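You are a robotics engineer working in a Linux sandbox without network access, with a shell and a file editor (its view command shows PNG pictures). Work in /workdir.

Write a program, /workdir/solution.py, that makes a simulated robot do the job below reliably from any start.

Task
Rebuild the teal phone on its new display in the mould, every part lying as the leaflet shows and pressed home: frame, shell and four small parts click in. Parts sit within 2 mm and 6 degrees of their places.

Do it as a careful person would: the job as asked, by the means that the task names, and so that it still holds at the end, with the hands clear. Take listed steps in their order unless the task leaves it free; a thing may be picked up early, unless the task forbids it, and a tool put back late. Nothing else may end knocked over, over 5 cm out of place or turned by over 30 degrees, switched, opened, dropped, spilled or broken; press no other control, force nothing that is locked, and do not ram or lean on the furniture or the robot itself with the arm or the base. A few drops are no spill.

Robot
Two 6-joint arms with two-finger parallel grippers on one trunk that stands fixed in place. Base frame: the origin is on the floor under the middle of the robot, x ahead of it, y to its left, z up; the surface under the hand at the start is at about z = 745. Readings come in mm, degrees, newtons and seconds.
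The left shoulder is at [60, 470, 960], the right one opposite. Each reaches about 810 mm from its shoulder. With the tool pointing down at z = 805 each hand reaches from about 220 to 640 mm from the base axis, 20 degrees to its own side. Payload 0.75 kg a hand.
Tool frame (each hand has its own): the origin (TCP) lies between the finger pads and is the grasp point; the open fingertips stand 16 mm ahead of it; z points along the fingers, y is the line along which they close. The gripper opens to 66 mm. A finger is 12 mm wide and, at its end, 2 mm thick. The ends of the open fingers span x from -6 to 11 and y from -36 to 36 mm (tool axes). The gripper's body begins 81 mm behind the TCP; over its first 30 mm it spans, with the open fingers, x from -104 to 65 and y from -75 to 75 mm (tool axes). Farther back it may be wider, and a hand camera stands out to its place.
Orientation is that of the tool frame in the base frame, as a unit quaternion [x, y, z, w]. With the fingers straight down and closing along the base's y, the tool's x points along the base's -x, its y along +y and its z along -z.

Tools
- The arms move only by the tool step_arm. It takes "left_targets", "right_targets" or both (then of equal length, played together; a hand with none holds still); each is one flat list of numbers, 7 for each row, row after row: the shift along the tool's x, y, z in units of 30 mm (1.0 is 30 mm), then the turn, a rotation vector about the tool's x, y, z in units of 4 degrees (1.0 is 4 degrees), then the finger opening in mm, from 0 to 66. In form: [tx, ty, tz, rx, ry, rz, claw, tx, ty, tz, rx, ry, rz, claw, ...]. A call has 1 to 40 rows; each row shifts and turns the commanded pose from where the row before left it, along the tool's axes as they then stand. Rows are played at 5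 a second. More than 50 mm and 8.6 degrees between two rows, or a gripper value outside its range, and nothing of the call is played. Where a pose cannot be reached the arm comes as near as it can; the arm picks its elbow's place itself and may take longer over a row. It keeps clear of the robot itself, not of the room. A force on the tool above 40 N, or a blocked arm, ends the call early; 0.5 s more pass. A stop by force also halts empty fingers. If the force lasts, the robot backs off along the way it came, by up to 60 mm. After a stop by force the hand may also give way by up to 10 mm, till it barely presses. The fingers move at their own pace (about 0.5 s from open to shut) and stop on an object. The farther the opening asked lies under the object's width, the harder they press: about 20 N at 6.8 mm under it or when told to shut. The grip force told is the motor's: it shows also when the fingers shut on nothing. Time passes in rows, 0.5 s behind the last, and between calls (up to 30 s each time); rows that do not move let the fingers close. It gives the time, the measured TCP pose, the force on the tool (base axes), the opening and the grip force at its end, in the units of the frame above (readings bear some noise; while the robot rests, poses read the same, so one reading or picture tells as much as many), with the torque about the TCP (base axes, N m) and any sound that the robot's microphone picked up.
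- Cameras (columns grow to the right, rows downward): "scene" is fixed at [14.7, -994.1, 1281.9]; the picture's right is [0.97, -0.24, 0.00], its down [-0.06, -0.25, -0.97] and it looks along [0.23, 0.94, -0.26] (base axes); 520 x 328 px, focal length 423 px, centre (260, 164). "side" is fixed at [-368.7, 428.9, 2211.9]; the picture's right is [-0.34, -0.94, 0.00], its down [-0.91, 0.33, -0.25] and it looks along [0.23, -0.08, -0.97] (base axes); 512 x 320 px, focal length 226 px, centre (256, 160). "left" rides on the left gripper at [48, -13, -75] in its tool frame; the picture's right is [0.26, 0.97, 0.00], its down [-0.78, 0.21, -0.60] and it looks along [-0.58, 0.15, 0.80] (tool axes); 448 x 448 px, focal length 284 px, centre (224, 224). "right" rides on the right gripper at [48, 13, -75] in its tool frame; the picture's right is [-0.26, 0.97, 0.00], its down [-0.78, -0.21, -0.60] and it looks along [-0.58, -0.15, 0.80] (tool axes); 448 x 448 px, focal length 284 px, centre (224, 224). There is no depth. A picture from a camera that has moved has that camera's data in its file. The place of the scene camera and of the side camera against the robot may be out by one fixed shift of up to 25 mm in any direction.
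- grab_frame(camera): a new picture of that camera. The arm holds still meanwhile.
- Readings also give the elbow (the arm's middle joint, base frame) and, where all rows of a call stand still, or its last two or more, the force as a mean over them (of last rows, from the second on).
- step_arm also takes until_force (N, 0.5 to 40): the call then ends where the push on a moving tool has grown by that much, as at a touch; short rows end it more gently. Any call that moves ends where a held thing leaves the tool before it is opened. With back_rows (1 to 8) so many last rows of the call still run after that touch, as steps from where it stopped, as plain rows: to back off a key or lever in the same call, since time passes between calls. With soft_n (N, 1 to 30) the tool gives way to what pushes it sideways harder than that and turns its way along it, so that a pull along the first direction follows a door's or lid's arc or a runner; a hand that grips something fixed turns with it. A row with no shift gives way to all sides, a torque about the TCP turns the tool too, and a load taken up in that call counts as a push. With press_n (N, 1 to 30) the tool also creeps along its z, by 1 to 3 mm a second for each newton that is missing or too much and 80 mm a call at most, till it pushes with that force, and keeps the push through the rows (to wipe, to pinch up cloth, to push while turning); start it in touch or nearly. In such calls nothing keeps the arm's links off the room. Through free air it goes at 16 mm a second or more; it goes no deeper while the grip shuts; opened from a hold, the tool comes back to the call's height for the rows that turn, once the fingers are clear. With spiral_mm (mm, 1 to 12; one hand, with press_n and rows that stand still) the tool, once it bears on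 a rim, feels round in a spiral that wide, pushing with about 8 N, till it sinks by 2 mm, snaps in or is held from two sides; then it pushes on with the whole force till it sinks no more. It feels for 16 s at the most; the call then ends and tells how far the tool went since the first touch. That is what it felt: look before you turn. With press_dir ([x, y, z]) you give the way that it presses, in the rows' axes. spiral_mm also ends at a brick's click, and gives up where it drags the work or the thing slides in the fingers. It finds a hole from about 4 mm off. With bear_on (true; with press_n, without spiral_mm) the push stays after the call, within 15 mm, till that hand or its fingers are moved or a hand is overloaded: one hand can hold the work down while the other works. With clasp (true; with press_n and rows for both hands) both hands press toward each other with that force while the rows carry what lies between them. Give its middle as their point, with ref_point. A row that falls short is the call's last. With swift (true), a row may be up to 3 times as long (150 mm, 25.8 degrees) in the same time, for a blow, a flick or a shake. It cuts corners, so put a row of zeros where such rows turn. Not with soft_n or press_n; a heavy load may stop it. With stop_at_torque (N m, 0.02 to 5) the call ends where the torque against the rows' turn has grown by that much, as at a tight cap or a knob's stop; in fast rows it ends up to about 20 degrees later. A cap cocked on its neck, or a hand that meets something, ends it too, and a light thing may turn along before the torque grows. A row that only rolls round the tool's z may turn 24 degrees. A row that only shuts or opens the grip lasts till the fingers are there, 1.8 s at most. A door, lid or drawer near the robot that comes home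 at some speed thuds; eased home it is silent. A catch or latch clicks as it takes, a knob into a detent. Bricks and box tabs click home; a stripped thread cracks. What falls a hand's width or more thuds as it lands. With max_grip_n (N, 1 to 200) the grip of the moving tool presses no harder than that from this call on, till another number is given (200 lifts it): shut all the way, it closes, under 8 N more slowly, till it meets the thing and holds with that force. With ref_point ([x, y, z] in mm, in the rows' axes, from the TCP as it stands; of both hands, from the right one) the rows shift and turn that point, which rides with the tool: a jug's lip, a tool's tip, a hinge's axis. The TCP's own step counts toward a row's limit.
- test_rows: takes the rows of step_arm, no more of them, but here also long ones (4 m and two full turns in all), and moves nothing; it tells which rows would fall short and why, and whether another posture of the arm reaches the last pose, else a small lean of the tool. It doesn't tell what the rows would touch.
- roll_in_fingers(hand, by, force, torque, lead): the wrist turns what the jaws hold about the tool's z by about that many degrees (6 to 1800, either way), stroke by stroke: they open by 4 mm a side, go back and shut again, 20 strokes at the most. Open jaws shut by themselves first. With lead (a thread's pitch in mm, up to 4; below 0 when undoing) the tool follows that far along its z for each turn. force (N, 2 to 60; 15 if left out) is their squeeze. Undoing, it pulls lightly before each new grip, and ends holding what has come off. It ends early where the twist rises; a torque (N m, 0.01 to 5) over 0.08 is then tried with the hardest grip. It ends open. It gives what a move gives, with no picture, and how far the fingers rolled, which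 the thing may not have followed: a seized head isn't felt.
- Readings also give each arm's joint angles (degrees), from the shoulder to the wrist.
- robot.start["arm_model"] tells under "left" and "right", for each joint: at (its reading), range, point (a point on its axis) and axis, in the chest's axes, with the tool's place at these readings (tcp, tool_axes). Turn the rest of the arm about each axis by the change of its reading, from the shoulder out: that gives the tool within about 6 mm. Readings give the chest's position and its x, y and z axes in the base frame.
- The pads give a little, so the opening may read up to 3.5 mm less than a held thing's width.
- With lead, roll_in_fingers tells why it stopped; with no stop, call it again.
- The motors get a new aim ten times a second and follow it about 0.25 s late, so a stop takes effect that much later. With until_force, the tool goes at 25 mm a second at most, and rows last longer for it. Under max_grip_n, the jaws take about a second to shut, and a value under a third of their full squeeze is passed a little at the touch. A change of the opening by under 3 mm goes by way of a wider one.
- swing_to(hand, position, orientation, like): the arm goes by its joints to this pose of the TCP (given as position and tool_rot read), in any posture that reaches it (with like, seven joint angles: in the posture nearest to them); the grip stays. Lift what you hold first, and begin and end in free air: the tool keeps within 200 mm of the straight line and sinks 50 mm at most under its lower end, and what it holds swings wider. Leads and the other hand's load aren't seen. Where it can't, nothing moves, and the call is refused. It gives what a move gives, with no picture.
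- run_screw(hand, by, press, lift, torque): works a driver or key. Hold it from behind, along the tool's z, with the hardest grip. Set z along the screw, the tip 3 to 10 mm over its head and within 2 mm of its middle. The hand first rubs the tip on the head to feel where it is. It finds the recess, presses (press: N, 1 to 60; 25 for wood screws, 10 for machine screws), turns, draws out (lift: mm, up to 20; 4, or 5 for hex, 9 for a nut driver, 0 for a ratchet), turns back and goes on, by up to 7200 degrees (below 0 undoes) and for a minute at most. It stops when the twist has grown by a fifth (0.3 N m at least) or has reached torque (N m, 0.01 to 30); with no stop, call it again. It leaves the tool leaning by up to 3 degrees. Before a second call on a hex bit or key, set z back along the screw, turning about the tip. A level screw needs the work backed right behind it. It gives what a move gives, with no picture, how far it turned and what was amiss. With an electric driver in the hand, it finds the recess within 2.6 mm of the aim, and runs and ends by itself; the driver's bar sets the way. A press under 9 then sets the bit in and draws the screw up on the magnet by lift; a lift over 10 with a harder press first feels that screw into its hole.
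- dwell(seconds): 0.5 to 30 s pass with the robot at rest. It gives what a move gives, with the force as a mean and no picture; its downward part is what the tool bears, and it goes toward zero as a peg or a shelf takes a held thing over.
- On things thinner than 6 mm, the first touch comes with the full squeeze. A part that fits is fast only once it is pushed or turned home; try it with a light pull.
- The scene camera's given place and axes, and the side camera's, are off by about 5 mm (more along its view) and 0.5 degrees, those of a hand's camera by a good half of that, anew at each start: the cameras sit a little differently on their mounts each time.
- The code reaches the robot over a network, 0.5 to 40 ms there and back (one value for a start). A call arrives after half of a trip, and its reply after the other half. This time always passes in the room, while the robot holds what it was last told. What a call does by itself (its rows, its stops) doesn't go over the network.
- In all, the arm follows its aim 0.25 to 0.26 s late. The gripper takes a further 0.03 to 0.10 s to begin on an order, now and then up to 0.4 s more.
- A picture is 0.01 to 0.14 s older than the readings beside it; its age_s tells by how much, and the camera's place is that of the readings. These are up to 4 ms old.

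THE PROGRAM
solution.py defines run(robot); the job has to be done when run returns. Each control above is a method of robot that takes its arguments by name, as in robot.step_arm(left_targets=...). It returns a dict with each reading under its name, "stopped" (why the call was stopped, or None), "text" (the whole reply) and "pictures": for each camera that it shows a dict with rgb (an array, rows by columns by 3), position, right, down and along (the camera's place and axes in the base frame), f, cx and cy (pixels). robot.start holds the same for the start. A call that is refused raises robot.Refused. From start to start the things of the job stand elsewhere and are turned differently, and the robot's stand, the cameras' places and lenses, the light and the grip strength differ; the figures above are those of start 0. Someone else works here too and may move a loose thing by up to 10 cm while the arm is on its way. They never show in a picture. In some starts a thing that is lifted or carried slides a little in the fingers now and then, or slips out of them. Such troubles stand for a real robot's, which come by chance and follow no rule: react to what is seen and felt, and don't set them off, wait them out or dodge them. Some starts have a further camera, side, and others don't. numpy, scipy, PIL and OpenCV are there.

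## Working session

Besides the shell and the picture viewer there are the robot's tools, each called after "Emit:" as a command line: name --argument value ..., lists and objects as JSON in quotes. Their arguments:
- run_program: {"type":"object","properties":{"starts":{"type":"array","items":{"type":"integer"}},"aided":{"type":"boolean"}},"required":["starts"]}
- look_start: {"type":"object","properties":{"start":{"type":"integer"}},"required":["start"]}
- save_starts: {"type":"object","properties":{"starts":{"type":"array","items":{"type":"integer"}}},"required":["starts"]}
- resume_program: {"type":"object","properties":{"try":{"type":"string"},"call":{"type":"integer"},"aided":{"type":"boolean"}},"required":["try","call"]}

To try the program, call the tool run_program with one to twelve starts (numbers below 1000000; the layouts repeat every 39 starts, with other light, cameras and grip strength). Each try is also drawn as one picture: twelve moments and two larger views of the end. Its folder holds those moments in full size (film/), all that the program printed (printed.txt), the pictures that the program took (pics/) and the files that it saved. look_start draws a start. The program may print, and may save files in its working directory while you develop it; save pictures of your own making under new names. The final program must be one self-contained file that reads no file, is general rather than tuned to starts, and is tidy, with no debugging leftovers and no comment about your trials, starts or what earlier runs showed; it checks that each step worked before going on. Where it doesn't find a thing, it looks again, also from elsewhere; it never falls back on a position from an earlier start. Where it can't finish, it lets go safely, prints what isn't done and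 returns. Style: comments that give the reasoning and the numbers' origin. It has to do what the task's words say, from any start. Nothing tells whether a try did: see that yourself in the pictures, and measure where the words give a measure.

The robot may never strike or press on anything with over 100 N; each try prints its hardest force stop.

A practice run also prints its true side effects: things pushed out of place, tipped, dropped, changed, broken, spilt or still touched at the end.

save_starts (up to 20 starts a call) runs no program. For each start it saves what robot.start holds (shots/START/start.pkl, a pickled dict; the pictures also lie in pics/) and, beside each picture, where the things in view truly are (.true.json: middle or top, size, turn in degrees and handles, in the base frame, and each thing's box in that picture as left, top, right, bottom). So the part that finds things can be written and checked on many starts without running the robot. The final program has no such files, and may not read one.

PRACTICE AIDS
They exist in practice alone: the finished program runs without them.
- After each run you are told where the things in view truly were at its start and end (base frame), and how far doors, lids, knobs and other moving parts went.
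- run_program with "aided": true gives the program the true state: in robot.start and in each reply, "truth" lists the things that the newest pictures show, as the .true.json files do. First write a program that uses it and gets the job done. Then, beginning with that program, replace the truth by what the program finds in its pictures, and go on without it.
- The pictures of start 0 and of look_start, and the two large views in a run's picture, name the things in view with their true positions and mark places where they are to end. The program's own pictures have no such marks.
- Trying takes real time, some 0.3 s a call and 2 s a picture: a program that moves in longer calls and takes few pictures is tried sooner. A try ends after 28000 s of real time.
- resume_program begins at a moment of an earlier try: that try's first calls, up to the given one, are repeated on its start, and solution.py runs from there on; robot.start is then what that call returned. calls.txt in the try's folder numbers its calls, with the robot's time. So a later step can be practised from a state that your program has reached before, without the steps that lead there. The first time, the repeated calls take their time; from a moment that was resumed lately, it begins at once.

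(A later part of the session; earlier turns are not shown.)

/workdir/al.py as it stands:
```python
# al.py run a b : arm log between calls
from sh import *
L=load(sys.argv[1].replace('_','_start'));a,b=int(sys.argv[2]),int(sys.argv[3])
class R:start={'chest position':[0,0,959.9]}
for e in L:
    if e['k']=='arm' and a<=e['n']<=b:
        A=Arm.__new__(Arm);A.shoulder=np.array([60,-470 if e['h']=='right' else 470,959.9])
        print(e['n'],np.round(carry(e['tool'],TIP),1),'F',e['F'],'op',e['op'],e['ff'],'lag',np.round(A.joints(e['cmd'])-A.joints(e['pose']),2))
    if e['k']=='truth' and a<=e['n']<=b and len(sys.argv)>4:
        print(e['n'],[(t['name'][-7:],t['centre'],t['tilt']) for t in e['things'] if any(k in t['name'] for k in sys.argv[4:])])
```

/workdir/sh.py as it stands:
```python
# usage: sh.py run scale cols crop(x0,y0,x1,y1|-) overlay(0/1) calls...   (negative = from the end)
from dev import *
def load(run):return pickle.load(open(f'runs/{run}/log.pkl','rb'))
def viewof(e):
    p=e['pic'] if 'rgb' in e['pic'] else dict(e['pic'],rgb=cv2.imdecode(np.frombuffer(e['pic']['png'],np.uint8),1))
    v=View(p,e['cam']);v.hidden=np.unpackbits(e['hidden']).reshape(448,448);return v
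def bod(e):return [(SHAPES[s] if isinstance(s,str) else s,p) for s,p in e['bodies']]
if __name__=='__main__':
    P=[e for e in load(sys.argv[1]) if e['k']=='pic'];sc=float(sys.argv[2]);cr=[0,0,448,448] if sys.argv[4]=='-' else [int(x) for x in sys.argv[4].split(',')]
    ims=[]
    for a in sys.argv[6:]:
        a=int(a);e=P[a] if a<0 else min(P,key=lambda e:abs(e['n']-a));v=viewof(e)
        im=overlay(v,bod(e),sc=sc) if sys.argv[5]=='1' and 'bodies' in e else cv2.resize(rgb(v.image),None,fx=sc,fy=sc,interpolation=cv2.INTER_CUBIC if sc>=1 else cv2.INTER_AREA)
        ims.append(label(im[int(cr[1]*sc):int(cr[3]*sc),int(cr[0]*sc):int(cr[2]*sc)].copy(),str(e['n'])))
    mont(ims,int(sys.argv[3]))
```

```bash
cd /workdir; head -30 runs/037_start119/printed.txt; ls runs/037_start119 runs/037_start119/pics | head -20; head -5 runs/037_start119/calls.txt | cut -c1-400; grep -n -i "heard\|snap\|pop" runs/037_start119/calls.txt | cut -c1-200 | head -20
```

```text
The display is home, 0.5 mm and 0.1 degrees off.
The mid frame is home, 0.3 mm and 0.0 degrees off.
The vibration motor is home, 0.4 mm and 0.0 degrees off.
The selfie camera is not home yet.
The selfie camera is home, 0.3 mm and 0.8 degrees off.
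The earpiece is home, 0.9 mm and 0.3 degrees off.
The main board is home, 0.5 mm and 0.2 degrees off.
The shield lid is home, 0.8 mm and 0.6 degrees off.
The main camera is home, 0.3 mm and 0.6 degrees off.
The charging board is home, 0.1 mm and 0.1 degrees off.
The loudspeaker is home, 0.1 mm and 0.2 degrees off.
The headphone jack is not home yet.
The headphone jack is not home yet.
The headphone jack is not home yet.
Trouble with the headphone jack: the fingers have missed it.
The headphone jack lies face up at 287, -99, 769.
The headphone jack is not home yet.
Trouble with the headphone jack: it is not to be seen at its place.
The headphone jack lies on its side at 285, -102, 769.
The headphone jack lies on its side at 261, -247, 744.
Trouble with the headphone jack: it has been laid down, to be gripped anew.
The headphone jack lies face down at 262, -246, 744.
The headphone jack lies on its side at 263, -248, 744.
Trouble with the headphone jack: it has been laid down, to be gripped anew.
The headphone jack lies face up at 263, -249, 744.
The headphone jack is home, 0.5 mm and 0.9 degrees off.
The battery is home, 0.4 mm and 0.1 degrees off.
The charging board may have left its place.
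The charging board is not home yet.
Trouble with the charging board: it has slipped out of the fingers.
runs/037_start119:
calls.txt
film
film.png
pics
printed.txt
solution.py

runs/037_start119/pics:
000_left.json
000_left.png
000_right.json
000_right.png
000_scene.json
000_scene.png
000_side.json
000_side.png
003_right.json
003_right.png
005_right.json
1 2.0 s swing_to
2 2.9 s step_arm
3 2.9 s grab_frame
4 3.8 s step_arm
5 3.8 s grab_frame
```

```bash
cd /workdir && tail -190 runs/037_start143/calls.txt | cut -c1-160 | head -90
```

```text
1412 1355.6 s grab_frame
1413 1356.5 s swing_to
1414 1357.2 s swing_to
1415 1358.0 s swing_to
1416 1358.7 s swing_to
1417 1359.4 s swing_to
1418 1360.1 s swing_to
1419 1360.9 s swing_to
1420 1362.6 s step_arm
1421 1362.6 s grab_frame
1422 1363.5 s swing_to
1423 1364.2 s swing_to
1424 1365.0 s swing_to
1425 1365.7 s swing_to
1426 1366.5 s swing_to
1427 1367.3 s swing_to
1428 1368.1 s swing_to
1429 1368.9 s swing_to
1430 1369.7 s swing_to
1431 1370.4 s swing_to
1432 1371.2 s swing_to
1433 1372.0 s swing_to
1434 1372.8 s swing_to
1435 1373.6 s swing_to
1436 1374.3 s swing_to
1437 1375.1 s swing_to
1438 1375.9 s swing_to
1439 1376.7 s swing_to
1440 1377.5 s swing_to
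1441 1378.3 s swing_to
1442 1379.1 s swing_to
1443 1380.0 s swing_to
1444 1380.8 s swing_to
1445 1381.6 s swing_to
1446 1382.8 s step_arm
1447 1382.8 s grab_frame
1448 1383.6 s swing_to
1449 1384.4 s swing_to
1450 1384.4 s grab_frame
1451 1385.3 s swing_to
1452 1386.0 s swing_to
1453 1386.7 s swing_to
1454 1387.5 s swing_to
1455 1388.2 s swing_to
1456 1388.9 s swing_to
1457 1389.7 s swing_to
1458 1390.4 s swing_to
1459 1391.2 s swing_to
1460 1391.2 s grab_frame
1461 1392.5 s step_arm
1462 1393.3 s swing_to
1463 1394.1 s swing_to
1464 1397.8 s step_arm
1465 1397.8 s grab_frame
1466 1401.8 s step_arm
1467 1401.9 s grab_frame
1468 1405.9 s step_arm
1469 1405.9 s grab_frame
1470 1409.7 s step_arm
1471 1409.7 s grab_frame
1472 1413.6 s step_arm
1473 1417.5 s step_arm
1474 1417.5 s grab_frame
1475 1418.4 s swing_to
1476 1419.1 s swing_to
1477 1419.2 s grab_frame
1478 1420.0 s swing_to
1479 1420.7 s swing_to
1480 1421.5 s swing_to
1481 1422.2 s swing_to
1482 1423.0 s swing_to
1483 1423.7 s swing_to
1484 1424.4 s swing_to
1485 1425.2 s swing_to
1486 1426.6 s step_arm
1487 1427.5 s step_arm
1488 1436.1 s step_arm
1489 1437.8 s step_arm
1490 1438.6 s swing_to
1491 1439.3 s swing_to
1492 1440.1 s swing_to
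1493 1440.8 s swing_to
1494 1441.5 s swing_to
1495 1442.3 s swing_to
1496 1443.0 s swing_to
1497 1443.8 s swing_to
1498 1444.5 s swing_to
1499 1445.3 s swing_to
1500 1446.0 s step_arm
1501 1446.8 s swing_to
```

```bash
cd /workdir && cat > pq.py <<'E'
# pq.py scale cols crop|- run:n,n,n  (pictures saved by the runner)
import sys,cv2,glob,numpy as np
sc,cols,crop=float(sys.argv[1]),int(sys.argv[2]),sys.argv[3];I=[]
for a in sys.argv[4:]:
    r,ns=a.split(':');d='runs/'+r.replace('_','_start')+'/pics/'
    for n in ns.split(','):
        f=glob.glob(d+'%03d_*.png'%int(n))[0];im=cv2.imread(f)
        if crop!='-':x0,y0,x1,y1=map(int,crop.split(','));im=im[y0:y1,x0:x1]
        im=cv2.resize(im,None,fx=sc,fy=sc,interpolation=cv2.INTER_CUBIC);cv2.putText(im,n,(4,16),0,.55,(0,255,255),1);I.append(im)
I+=[I[0]*0]*(-len(I)%cols)
cv2.imwrite('v/a.png',np.vstack([np.hstack(I[k:k+cols]) for k in range(0,len(I),cols)]))
E
ls runs/037_start143/pics | grep png | sort -n | tail -32 | tr '\n' ' '; awk '$1>=1500 && $1<1512' runs/037_start143/calls.txt | tr '\n' ';'
```

```text
1525_right.png 1530_right.png 1532_right.png 1534_right.png 1536_right.png 1539_left.png 1542_left.png 1571_left.png 1573_left.png 1575_left.png 1577_left.png 1580_left.png 1582_left.png 1584_left.png 1587_left.png 1589_left.png 1591_left.png 1594_left.png 1596_left.png 1598_left.png 1602_right.png 1605_right.png 1621_right.png 1623_right.png 1625_right.png 1628_right.png 1643_right.png 1645_right.png 1647_right.png 1650_right.png 1665_right.png 1667_right.png 1500 1446.0 s step_arm;1501 1446.8 s swing_to;1502 1447.5 s swing_to;1503 1448.3 s swing_to;1504 1451.7 s step_arm;1505 1451.7 s grab_frame;1506 1454.1 s step_arm;1507 1454.1 s grab_frame;1508 1456.1 s step_arm;1509 1456.1 s grab_frame;1510 1459.1 s step_arm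;1511 1459.1 s grab_frame;
```

```bash
cd /workdir && python3 - <<'E'
import glob,os
for r in('037_start143',):
    P=sorted((int(os.path.basename(f).split('_')[0]),os.path.basename(f)) for f in glob.glob(f'runs/{r}/pics/*.png'));P=[p for p in P if p[0]]
    C=[l.split() for l in open(f'runs/{r}/calls.txt')];G=[c for c in C if c[-1]=='grab_frame']
    print(len(P),len(G));print([(g[0],p[1]) for g,p in zip(G,P)][-34:])
E
python3 pq.py 0.9 3 - 037_143:1536,1539,1542,1571,1573,1577
```

```text
362 362
[('1447', '1512_right.png'), ('1450', '1515_right.png'), ('1460', '1525_right.png'), ('1465', '1530_right.png'), ('1467', '1532_right.png'), ('1469', '1534_right.png'), ('1471', '1536_right.png'), ('1474', '1539_left.png'), ('1477', '1542_left.png'), ('1505', '1571_left.png'), ('1507', '1573_left.png'), ('1509', '1575_left.png'), ('1511', '1577_left.png'), ('1514', '1580_left.png'), ('1516', '1582_left.png'), ('1518', '1584_left.png'), ('1521', '1587_left.png'), ('1523', '1589_left.png'), ('1525', '1591_left.png'), ('1528', '1594_left.png'), ('1530', '1596_left.png'), ('1532', '1598_left.png'), ('1536', '1602_right.png'), ('1539', '1605_right.png'), ('1554', '1621_right.png'), ('1556', '1623_right.png'), ('1558', '1625_right.png'), ('1561', '1628_right.png'), ('1576', '1643_right.png'), ('1578', '1645_right.png'), ('1580', '1647_right.png'), ('1583', '1650_right.png'), ('1598', '1665_right.png'), ('1600', '1667_right.png')]
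```

View /workdir/v/a.png

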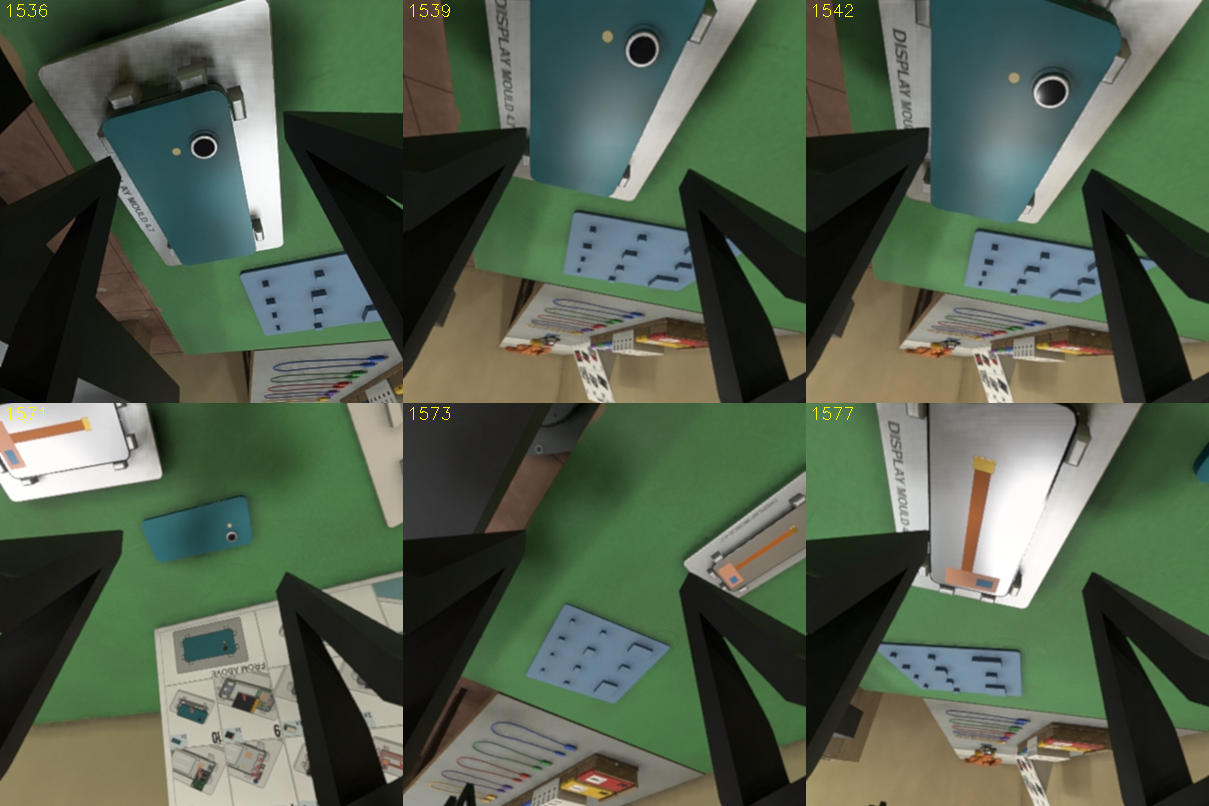

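```bash
cd /workdir && python3 - <<'E'
import glob,os,json,numpy as np
r='037_start119'
P=sorted((int(os.path.basename(f).split('_')[0]),f) for f in glob.glob(f'runs/{r}/pics/*.json'));P=[p for p in P if p[0]]
C=[l.split() for l in open(f'runs/{r}/calls.txt')];G=[c for c in C if c[-1]=='grab_frame']
o=[]
for g,p in zip(G,P):
    if 930<int(g[0])<1230:
        j=json.load(open(p[1]));o.append(f"{g[0]}:{p[0]}:{j['position'][2]:.0f}")
print(' '.join(o))
E
```

```text
948:1003:891 951:1006:877 959:1014:863 965:1020:869 967:1022:871 969:1024:868 971:1026:856 973:1028:914 975:1030:916 977:1032:915 979:1034:917 981:1036:912 983:1039:880 986:1042:865 994:1050:852 1014:1070:892 1017:1073:878 1026:1082:864 1032:1088:852 1034:1090:868 1036:1092:852 1038:1095:852 1041:1098:894 1044:1101:877 1054:1111:890 1057:1114:877 1071:1128:852 1073:1130:867 1075:1132:852 1077:1134:852 1079:1136:891 1082:1139:876 1095:1153:851 1097:1155:853 1099:1157:867 1101:1159:854 1103:1161:914 1105:1163:914 1107:1165:891 1110:1168:878 1125:1183:912 1127:1185:912 1129:1188:885 1131:1190:886 1133:1192:912 1135:1194:913 1137:1196:886 1140:1199:874 1149:1208:861 1171:1230:891 1174:1233:878 1183:1242:865 1187:1246:890 1190:1249:879 1200:1260:863 1206:1266:851 1208:1268:868 1210:1270:852 1212:1272:853 1214:1274:891 1217:1277:876 1227:1287:888
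```

```bash
cd /workdir && python3 pq.py 1.35 4 100,60,348,308 037_119:1082,1088,1090,1101,1114,1128,1130,1139,1153,1157,1168,1188,1199,1208,1233,1242
```

```text
(no output)
```

View /workdir/v/a.png

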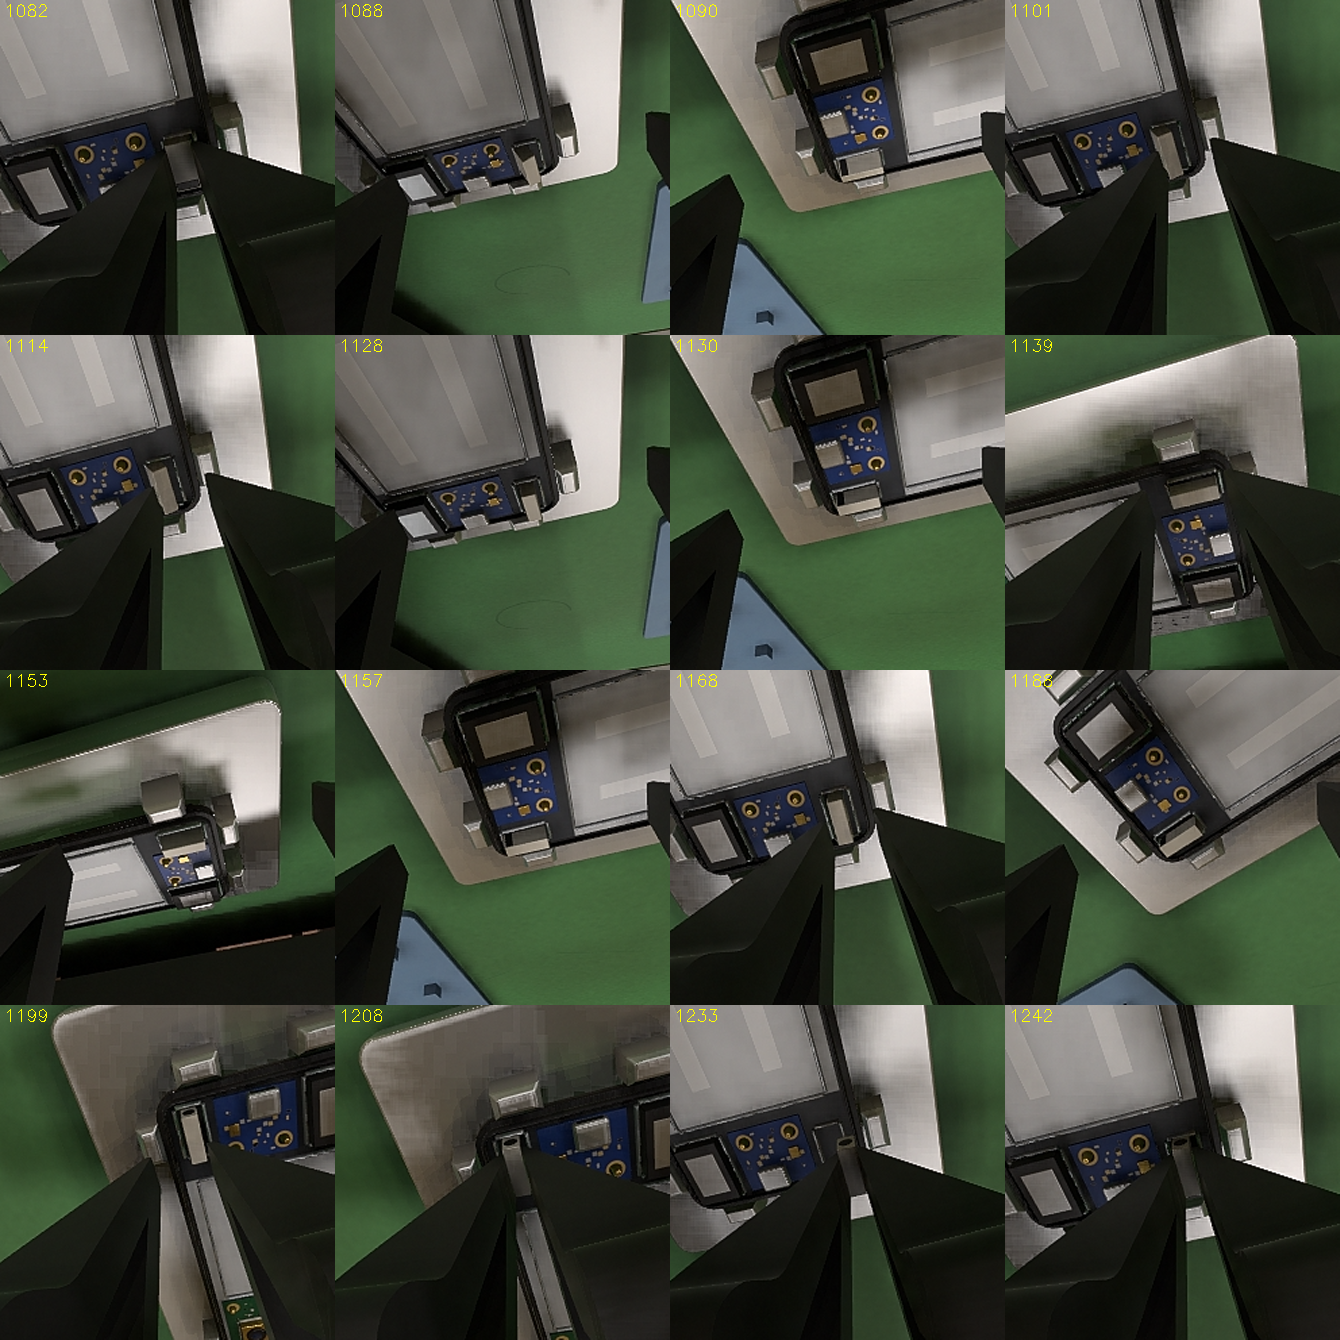

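```bash
cd /workdir && python3 pq.py 2.9 3 200,110,350,260 037_119:1196,1199,1208 && cp v/a.png v/b.png && python3 pq.py 2.9 3 120,120,270,270 037_119:1168,1233,1242 && python3 -c "
import cv2,numpy as np
cv2.imwrite('v/a.png',np.vstack([cv2.imread('v/b.png'),cv2.imread('v/a.png')]))"; awk '$1>=1137 && $1<1156' runs/037_start119/calls.txt | tr '\n' ';'; python3 al.py 036_30 1198 1210 charg jack
```

```text
1137 1067.7 s grab_frame;1138 1068.5 s swing_to;1139 1069.3 s swing_to;1140 1069.3 s grab_frame;1141 1070.1 s swing_to;1142 1070.9 s swing_to;1143 1071.6 s swing_to;1144 1072.3 s swing_to;1145 1073.0 s swing_to;1146 1073.7 s swing_to;1147 1075.8 s step_arm;1148 1076.5 s swing_to;1149 1076.5 s grab_frame;1150 1077.4 s swing_to;1151 1078.1 s swing_to;1152 1078.8 s swing_to;1153 1079.5 s swing_to;1154 1080.4 s swing_to;1155 1081.2 s swing_to;1198 [314.3 -90.5 776.4] F [0.1 1.  3.7] op 6.1 7.7 lag [ 0.23 -0.26  0.02 -0.15 -0.16  0.16]
1199 [313.7 -90.9 772.8] F [0.9 1.  3. ] op 6.1 7.5 lag [ 0.22 -0.27  0.02  0.01 -0.06  0.05]
1200 [311.7 -91.7 770.3] F [1.  1.1 2.1] op 6.1 7.4 lag [ 0.2  -0.27 -0.2  -0.16  0.07  0.15]
1201 [312.  -91.8 769.7] F [0.1 0.9 2.3] op 6.1 7.9 lag [ 0.17 -0.19 -0.27  0.01  0.17  0.01]
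1202 [311.8 -91.9 769.2] F [-0.3 -0.6  2.2] op 6.1 8.1 lag [ 0.23 -0.16 -0.21 -0.16 -0.03  0.17]
1203 [312.  -91.5 769.2] F [-0.3 -0.6  4.4] op 6.1 7.5 lag [ 0.21 -0.06 -0.18 -0.13 -0.04  0.06]
1204 [312.  -91.5 769.1] F [-0.1 -0.6  6.5] op 6.1 8.0 lag [ 0.21  0.03 -0.16 -0.13 -0.15  0.05]
1205 [311.8 -91.8 769.3] F [-1.9 -1.9  0.4] op 6.1 7.4 lag [ 0.02 -1.18 -0.2  -0.04 -0.32  0.12]
1206 [('g board', [296.0, -87.0, 772.0], 0), ('ne jack', [313.0, -89.0, 773.0], 0)]
1207 [310.9 -90.5 769.7] F [-0.8 -0.3 -0.1] op 15.3 0.8 lag [-0.13 -1.08 -0.19 -0.16 -0.29  0.21]
1208 [310.9 -90.5 771.9] F [ 1.7  2.5 -3.6] op 15.0 0.0 lag [-0.13 -2.1  -0.15 -0.16 -0.24  0.28]
1209 [310.7 -91.  774.3] F [ 0.8  1.7 -4.7] op 15.0 0.0 lag [-0.12 -2.14 -0.25 -0.15 -0.15  0.28]
1210 [312.  -90.1 792.3] F [ 0.2  0.4 -4.2] op 15.0 0.1 lag [-0.11 -1.81 -0.98 -0.03  0.53 -0.18]
```

View /workdir/v/a.png

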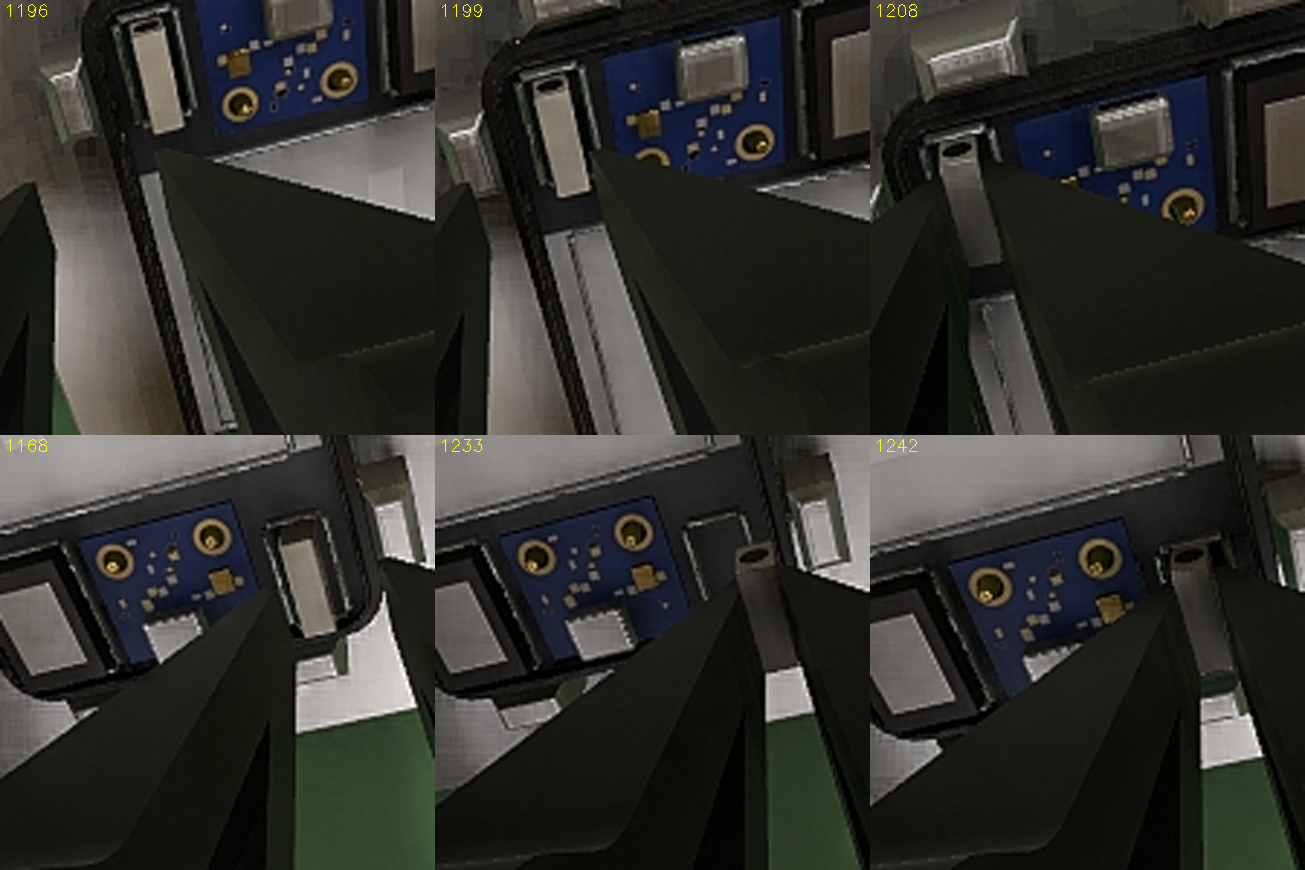

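```bash
cd /workdir && cat > pl.py <<'E'
import glob,os,json,sys
r=sys.argv[1].replace('_','_start');a,b=int(sys.argv[2]),int(sys.argv[3])
P=sorted((int(os.path.basename(f).split('_')[0]),f) for f in glob.glob(f'runs/{r}/pics/*.json'));P=[p for p in P if p[0]]
C=[l.split() for l in open(f'runs/{r}/calls.txt')];G=[c for c in C if c[-1]=='grab_frame']
print(' '.join("{}:{}:{:.0f},{:.0f}".format(g[0],p[0],*json.load(open(p[1]))['position'][1:]) for g,p in zip(G,P) if a<int(g[0])<b))
E
python3 pl.py 037_119 1180 1590
```

```text
1183:1242:-56,865 1187:1246:-56,890 1190:1249:-55,879 1200:1260:-56,863 1206:1266:-2,851 1208:1268:-82,868 1210:1270:-200,852 1212:1272:-118,853 1214:1274:-110,891 1217:1277:-114,876 1227:1287:-115,888 1230:1290:-114,876 1240:1300:-116,886 1243:1303:-114,876 1254:1314:-116,913 1256:1316:-146,912 1258:1319:-52,891 1261:1322:-53,879 1269:1330:-55,864 1276:1337:-53,889 1279:1340:-53,877 1287:1348:-56,864 1293:1354:-1,853 1295:1356:-83,868 1297:1358:-200,852 1299:1360:-117,853 1302:1363:-115,912 1304:1365:-145,914 1306:1367:-59,885 1308:1369:-145,886 1310:1372:-266,913 1312:1374:-220,910 1314:1376:-174,910 1316:1378:-132,909 1318:1380:-111,890 1321:1383:-114,875 1329:1391:-116,862 1369:1431:-200,861 1371:1433:-297,862 1373:1435:-250,912 1375:1437:-286,912 1377:1439:-275,868 1380:1443:-272,856 1385:1448:-273,844 1388:1451:-272,844 1405:1468:-249,913 1407:1470:-286,913 1409:1472:-202,863 1411:1474:-297,862 1413:1476:-248,912 1415:1478:-284,913 1417:1480:-274,869 1420:1483:-272,856 1425:1488:-272,844 1428:1491:-272,844 1444:1508:-201,867 1446:1510:-299,866 1448:1512:-250,913 1450:1514:-284,910 1452:1516:-276,871 1455:1519:-276,856 1460:1524:-275,844 1463:1527:-275,844 1480:1544:-250,912 1482:1546:-285,910 1484:1548:-203,860 1486:1550:-304,858 1488:1553:-132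,910 1490:1555:-176,911 1492:1557:-224,913 1494:1559:-271,913 1496:1561:-262,863 1499:1564:-262,850 1510:1575:-263,851 1518:1583:-262,838 1547:1612:-52,891 1550:1615:-54,878 1560:1625:-56,864 1565:1630:-2,854 1567:1632:-82,868 1569:1634:-199,853 1571:1636:-118,851 1573:1639:-103,956 1575:1641:-129,957 1577:1643:-179,956 1579:1645:-230,955 1581:1647:-276,952 1583:1649:-325,954 1585:1651:-286,881 1588:1654:-283,867
```

```bash
cd /workdir && python3 pq.py 2.0 4 110,80,275,245 037_119:1268,1356,1367,1632 && cp v/a.png v/b.png && python3 pq.py 2.0 4 120,120,285,285 037_119:1260,1322,1330,1348,1615,1625,1340,1612 && cp v/a.png v/c.png && python3 pq.py 2.0 4 190,110,355,275 037_119:1277,1303,1383,1391 && python3 -c "
import cv2,numpy as np
cv2.imwrite('v/a.png',np.vstack([cv2.imread('v/b.png'),cv2.imread('v/c.png'),cv2.imread('v/a.png')]))"
```

```text
(no output)
```

View /workdir/v/a.png

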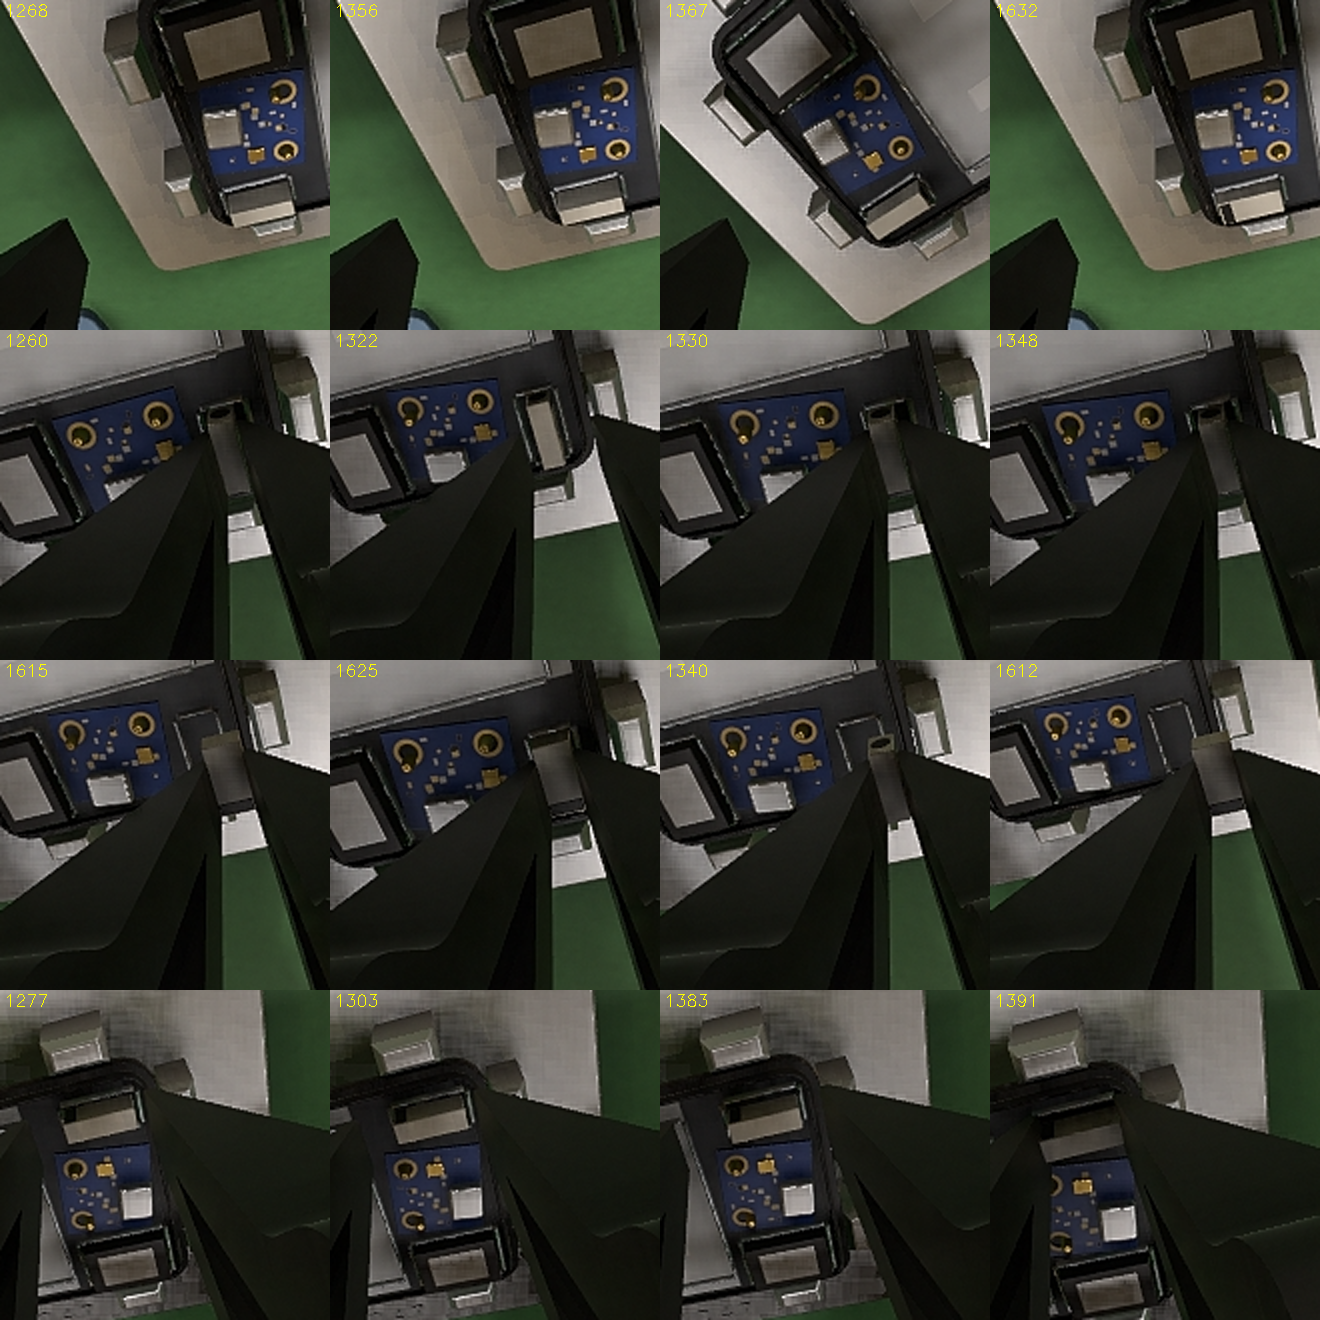

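```bash
cd /workdir && cat nu.py; for r in 030 031 032 033 035 036; do python3 nu.py $r; done 2>/dev/null | grep -E "^ +(jack|ear)" | grep ">(" | sort -k1,1 -s | cut -c1-200; grep -h " gripped " runs/03[0-6]*/log.txt | awk '{printf "%.1f\n",$4}' | sort -n | uniq -c | tr '\n' ';'
```

```text
import re,sys,glob
NOM=dict(display=768,frame=771,vib=772,ear=772,main=772,shield=772,charge=772,jack=772,selfie=773,cam=773,speaker=773,batt=773,shell=774,glass=778)
for f in sorted(glob.glob(f'runs/{sys.argv[1]}_*/log.txt')):
    seq={};cur=None;acts=''
    for l in open(f):
        w=l.split()
        if len(w)<3:continue
        k=w[2]
        if k=='FORCED':acts+='F'
        elif k=='gripped':acts+='G'
        elif k=='NUDGE':acts+='n'
        elif k=='pinched':acts+='P'
        elif k=='touch':acts+='t'
        elif k=='MISSED':acts+='M'
        elif k=='STRAY':acts+='S'
        elif k=='TEXT' and 'snap' in l:acts+='*'
        elif k=='TEXT' and 'pop' in l:acts+='!'
        elif k=='INSPECT':
            m=re.match(r'(\d+) \S+ INSPECT (\w+) (\S+) \[(.*?)\] (\S+) (\d) T \[(.*?)\] yaw (\S+) tilt (\S+)',l)
            if not m:continue
            p=m[2];z=float(m[7].split(',')[2]);t=float(m[9]);tw=m[4].split()
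            seq.setdefault(p,[]).append(f"{acts}>{'H' if z<=NOM[p] and t<=1 else f'({float(tw[0]):.1f},{float(tw[1]):.1f})t{t:.0f}'}{'' if m[6]=='4' else '/v'+m[6]}");acts=''
    print(f[5:-8])
    for p,s in seq.items():
        if len(s)>1+(p in('frame','shield')) or '/v' in ''.join(s) or '!' in ''.join(s):print('   ',p,' '.join(s))
    ear GF>(0.6,0.1)t13 G>(-0.2,-1.2)t6
    ear GF>(1.6,-0.1)t15 G>H
    ear GF>(0.9,-0.3)t13 G>(1.3,-0.1)t14
    ear GF>(-0.7,0.9)t6 G>H
    ear GF>(-0.5,-1.6)t6 nnn>(-0.6,-1.6)t6 nnn>(-0.6,-1.5)t6 G>H
    ear GF>(0.5,1.4)t0 nnn>(0.6,1.4)t0 nnn>(0.5,1.3)t0 G>(-2.4,-0.3)t15 nnP>(-2.1,0.8)t14 nnP>(-0.4,0.9)t6 G>H
    ear GF>(-1.6,1.3)t0 nnn>(-1.6,1.3)t0 nnn>(-1.6,1.2)t0 G>(0.9,-0.4)t14 nnn>(1.1,-0.4)t13 nnn>(1.1,-0.4)t13 G>H
    ear GF>(0.8,-0.2)t14 nnn>(0.9,-0.2)t13 nnn>(0.9,-0.1)t13 G>H
    ear GF>(-0.8,-1.4)t6 nnn>(-0.8,-1.3)t6 nnn>(-0.6,-1.2)t6 MS>(-0.8,-1.0)t6 nnn>H
    ear GF>(-0.3,-1.6)t6 nnn>(-0.2,-1.5)t6 nnn>(-0.3,-1.6)t6 MS>(-0.6,-1.2)t6 nnn>(-0.6,-1.1)t6 nnn>(-0.5,-1.2)t6 G>H
    ear G>(-1.0,-1.8)t7 G>H >H
    ear G>(-0.7,-1.2)t6 G>H
    jack GF>(0.7,1.8)t0 GF>H
    jack GF>(1.3,-0.2)t7 GF>(1.2,-0.1)t6 G>H
    jack GF>H GF>(1.1,0.3)t7 MSG>(-1.1,-0.2)t8 G>(0.7,-0.1)t7 G>(0.9,0.3)t7 G>(-1.2,0.3)t8 G>(-0.4,0.2)t7 G>(-0.3,-0.2)t7 G>(-0.8,-0.5)t8 G>(-1.7,-0.1)t90 MSGSGSG>(1.1,0.1)t6 G>(0.3,-0.4)t6 G>H
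    jack GF>(1.2,0.0)t7 GF>H
    jack GF>(-1.4,0.3)t6 nP>H
    jack GF>(0.6,1.6)t0 nnnP>H
    jack GSG>(-1.1,-0.2)t6 nP>H >H
      1 -2.4;      4 -1.5;      4 -1.4;      6 -1.3;      9 -1.2;     21 -1.1;     20 -1.0;     41 -0.9;     62 -0.8;     74 -0.7;     86 -0.6;    112 -0.5;     90 -0.4;     93 -0.3;     79 -0.2;     64 -0.1;     44 0.0;     30 0.1;     16 0.2;     14 0.3;      5 0.4;      3 0.5;
```

```bash
cd /workdir && grep -c SPRUNG runs/03[0-6]*/log.txt | grep -v ":0"; for s in 32 33 34 36; do grep -A12 "DONE glass" runs/036_start$s/log.txt | grep -E "slid|TEXT" | cut -c1-120; done; python3 - <<'E'
import cv2,glob
f=sorted(glob.glob('/workdir/runs/037_start116/film/*'));print([x.split('/')[-1] for x in f])
E
python3 pq.py 1 2 - 037_119:1431,1508
```

```text
1340 1249s slide mould 0 0.04
1343 1259s slid [22.0 27.6] [-7.60 -2.60 6.30] 57.80
1344 1263s slid [5.93 10.7] [-15.7 2.10 5.20] 57.80
1345 1266s slid [5.83 10.5] [-4.30 -7.90 5.00] 57.80
1345 1289s slide mould 0 -0.63
1348 1298s slid [17.0 22.8] [-12.8 3.00 4.60] 58.20
1349 1302s slid [10.3 16.3] [-13.3 -0.60 5.00] 58.20
1350 1305s slid [0.94 5.44] [-7.50 -4.40 6.30] 58.20
1373 1296s slide panels 0 0.28
1375 1300s slid [0.30 0.97] [-6.90 2.30 7.10] 29.80
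1395 1316s slide mould -5 0.13
1398 1326s slid [13.5 18.4] [-13.4 4.30 5.20] 58.10
1370 1281s slide panels 0 0.86
1372 1286s slid [-0.76 0.26] [-8.00 2.00 6.70] 29.70
1393 1303s slide mould -10 0.04
1396 1314s slid [21.5 32.6] [-15.1 1.70 4.50] 57.90
['00_0s.png', '01_46s.png', '02_85s.png', '03_136s.png', '04_214s.png', '05_327s.png', '06_455s.png', '07_626s.png', '08_774s.png', '09_956s.png', '10_1116s.png', '11_1355s.png']
```

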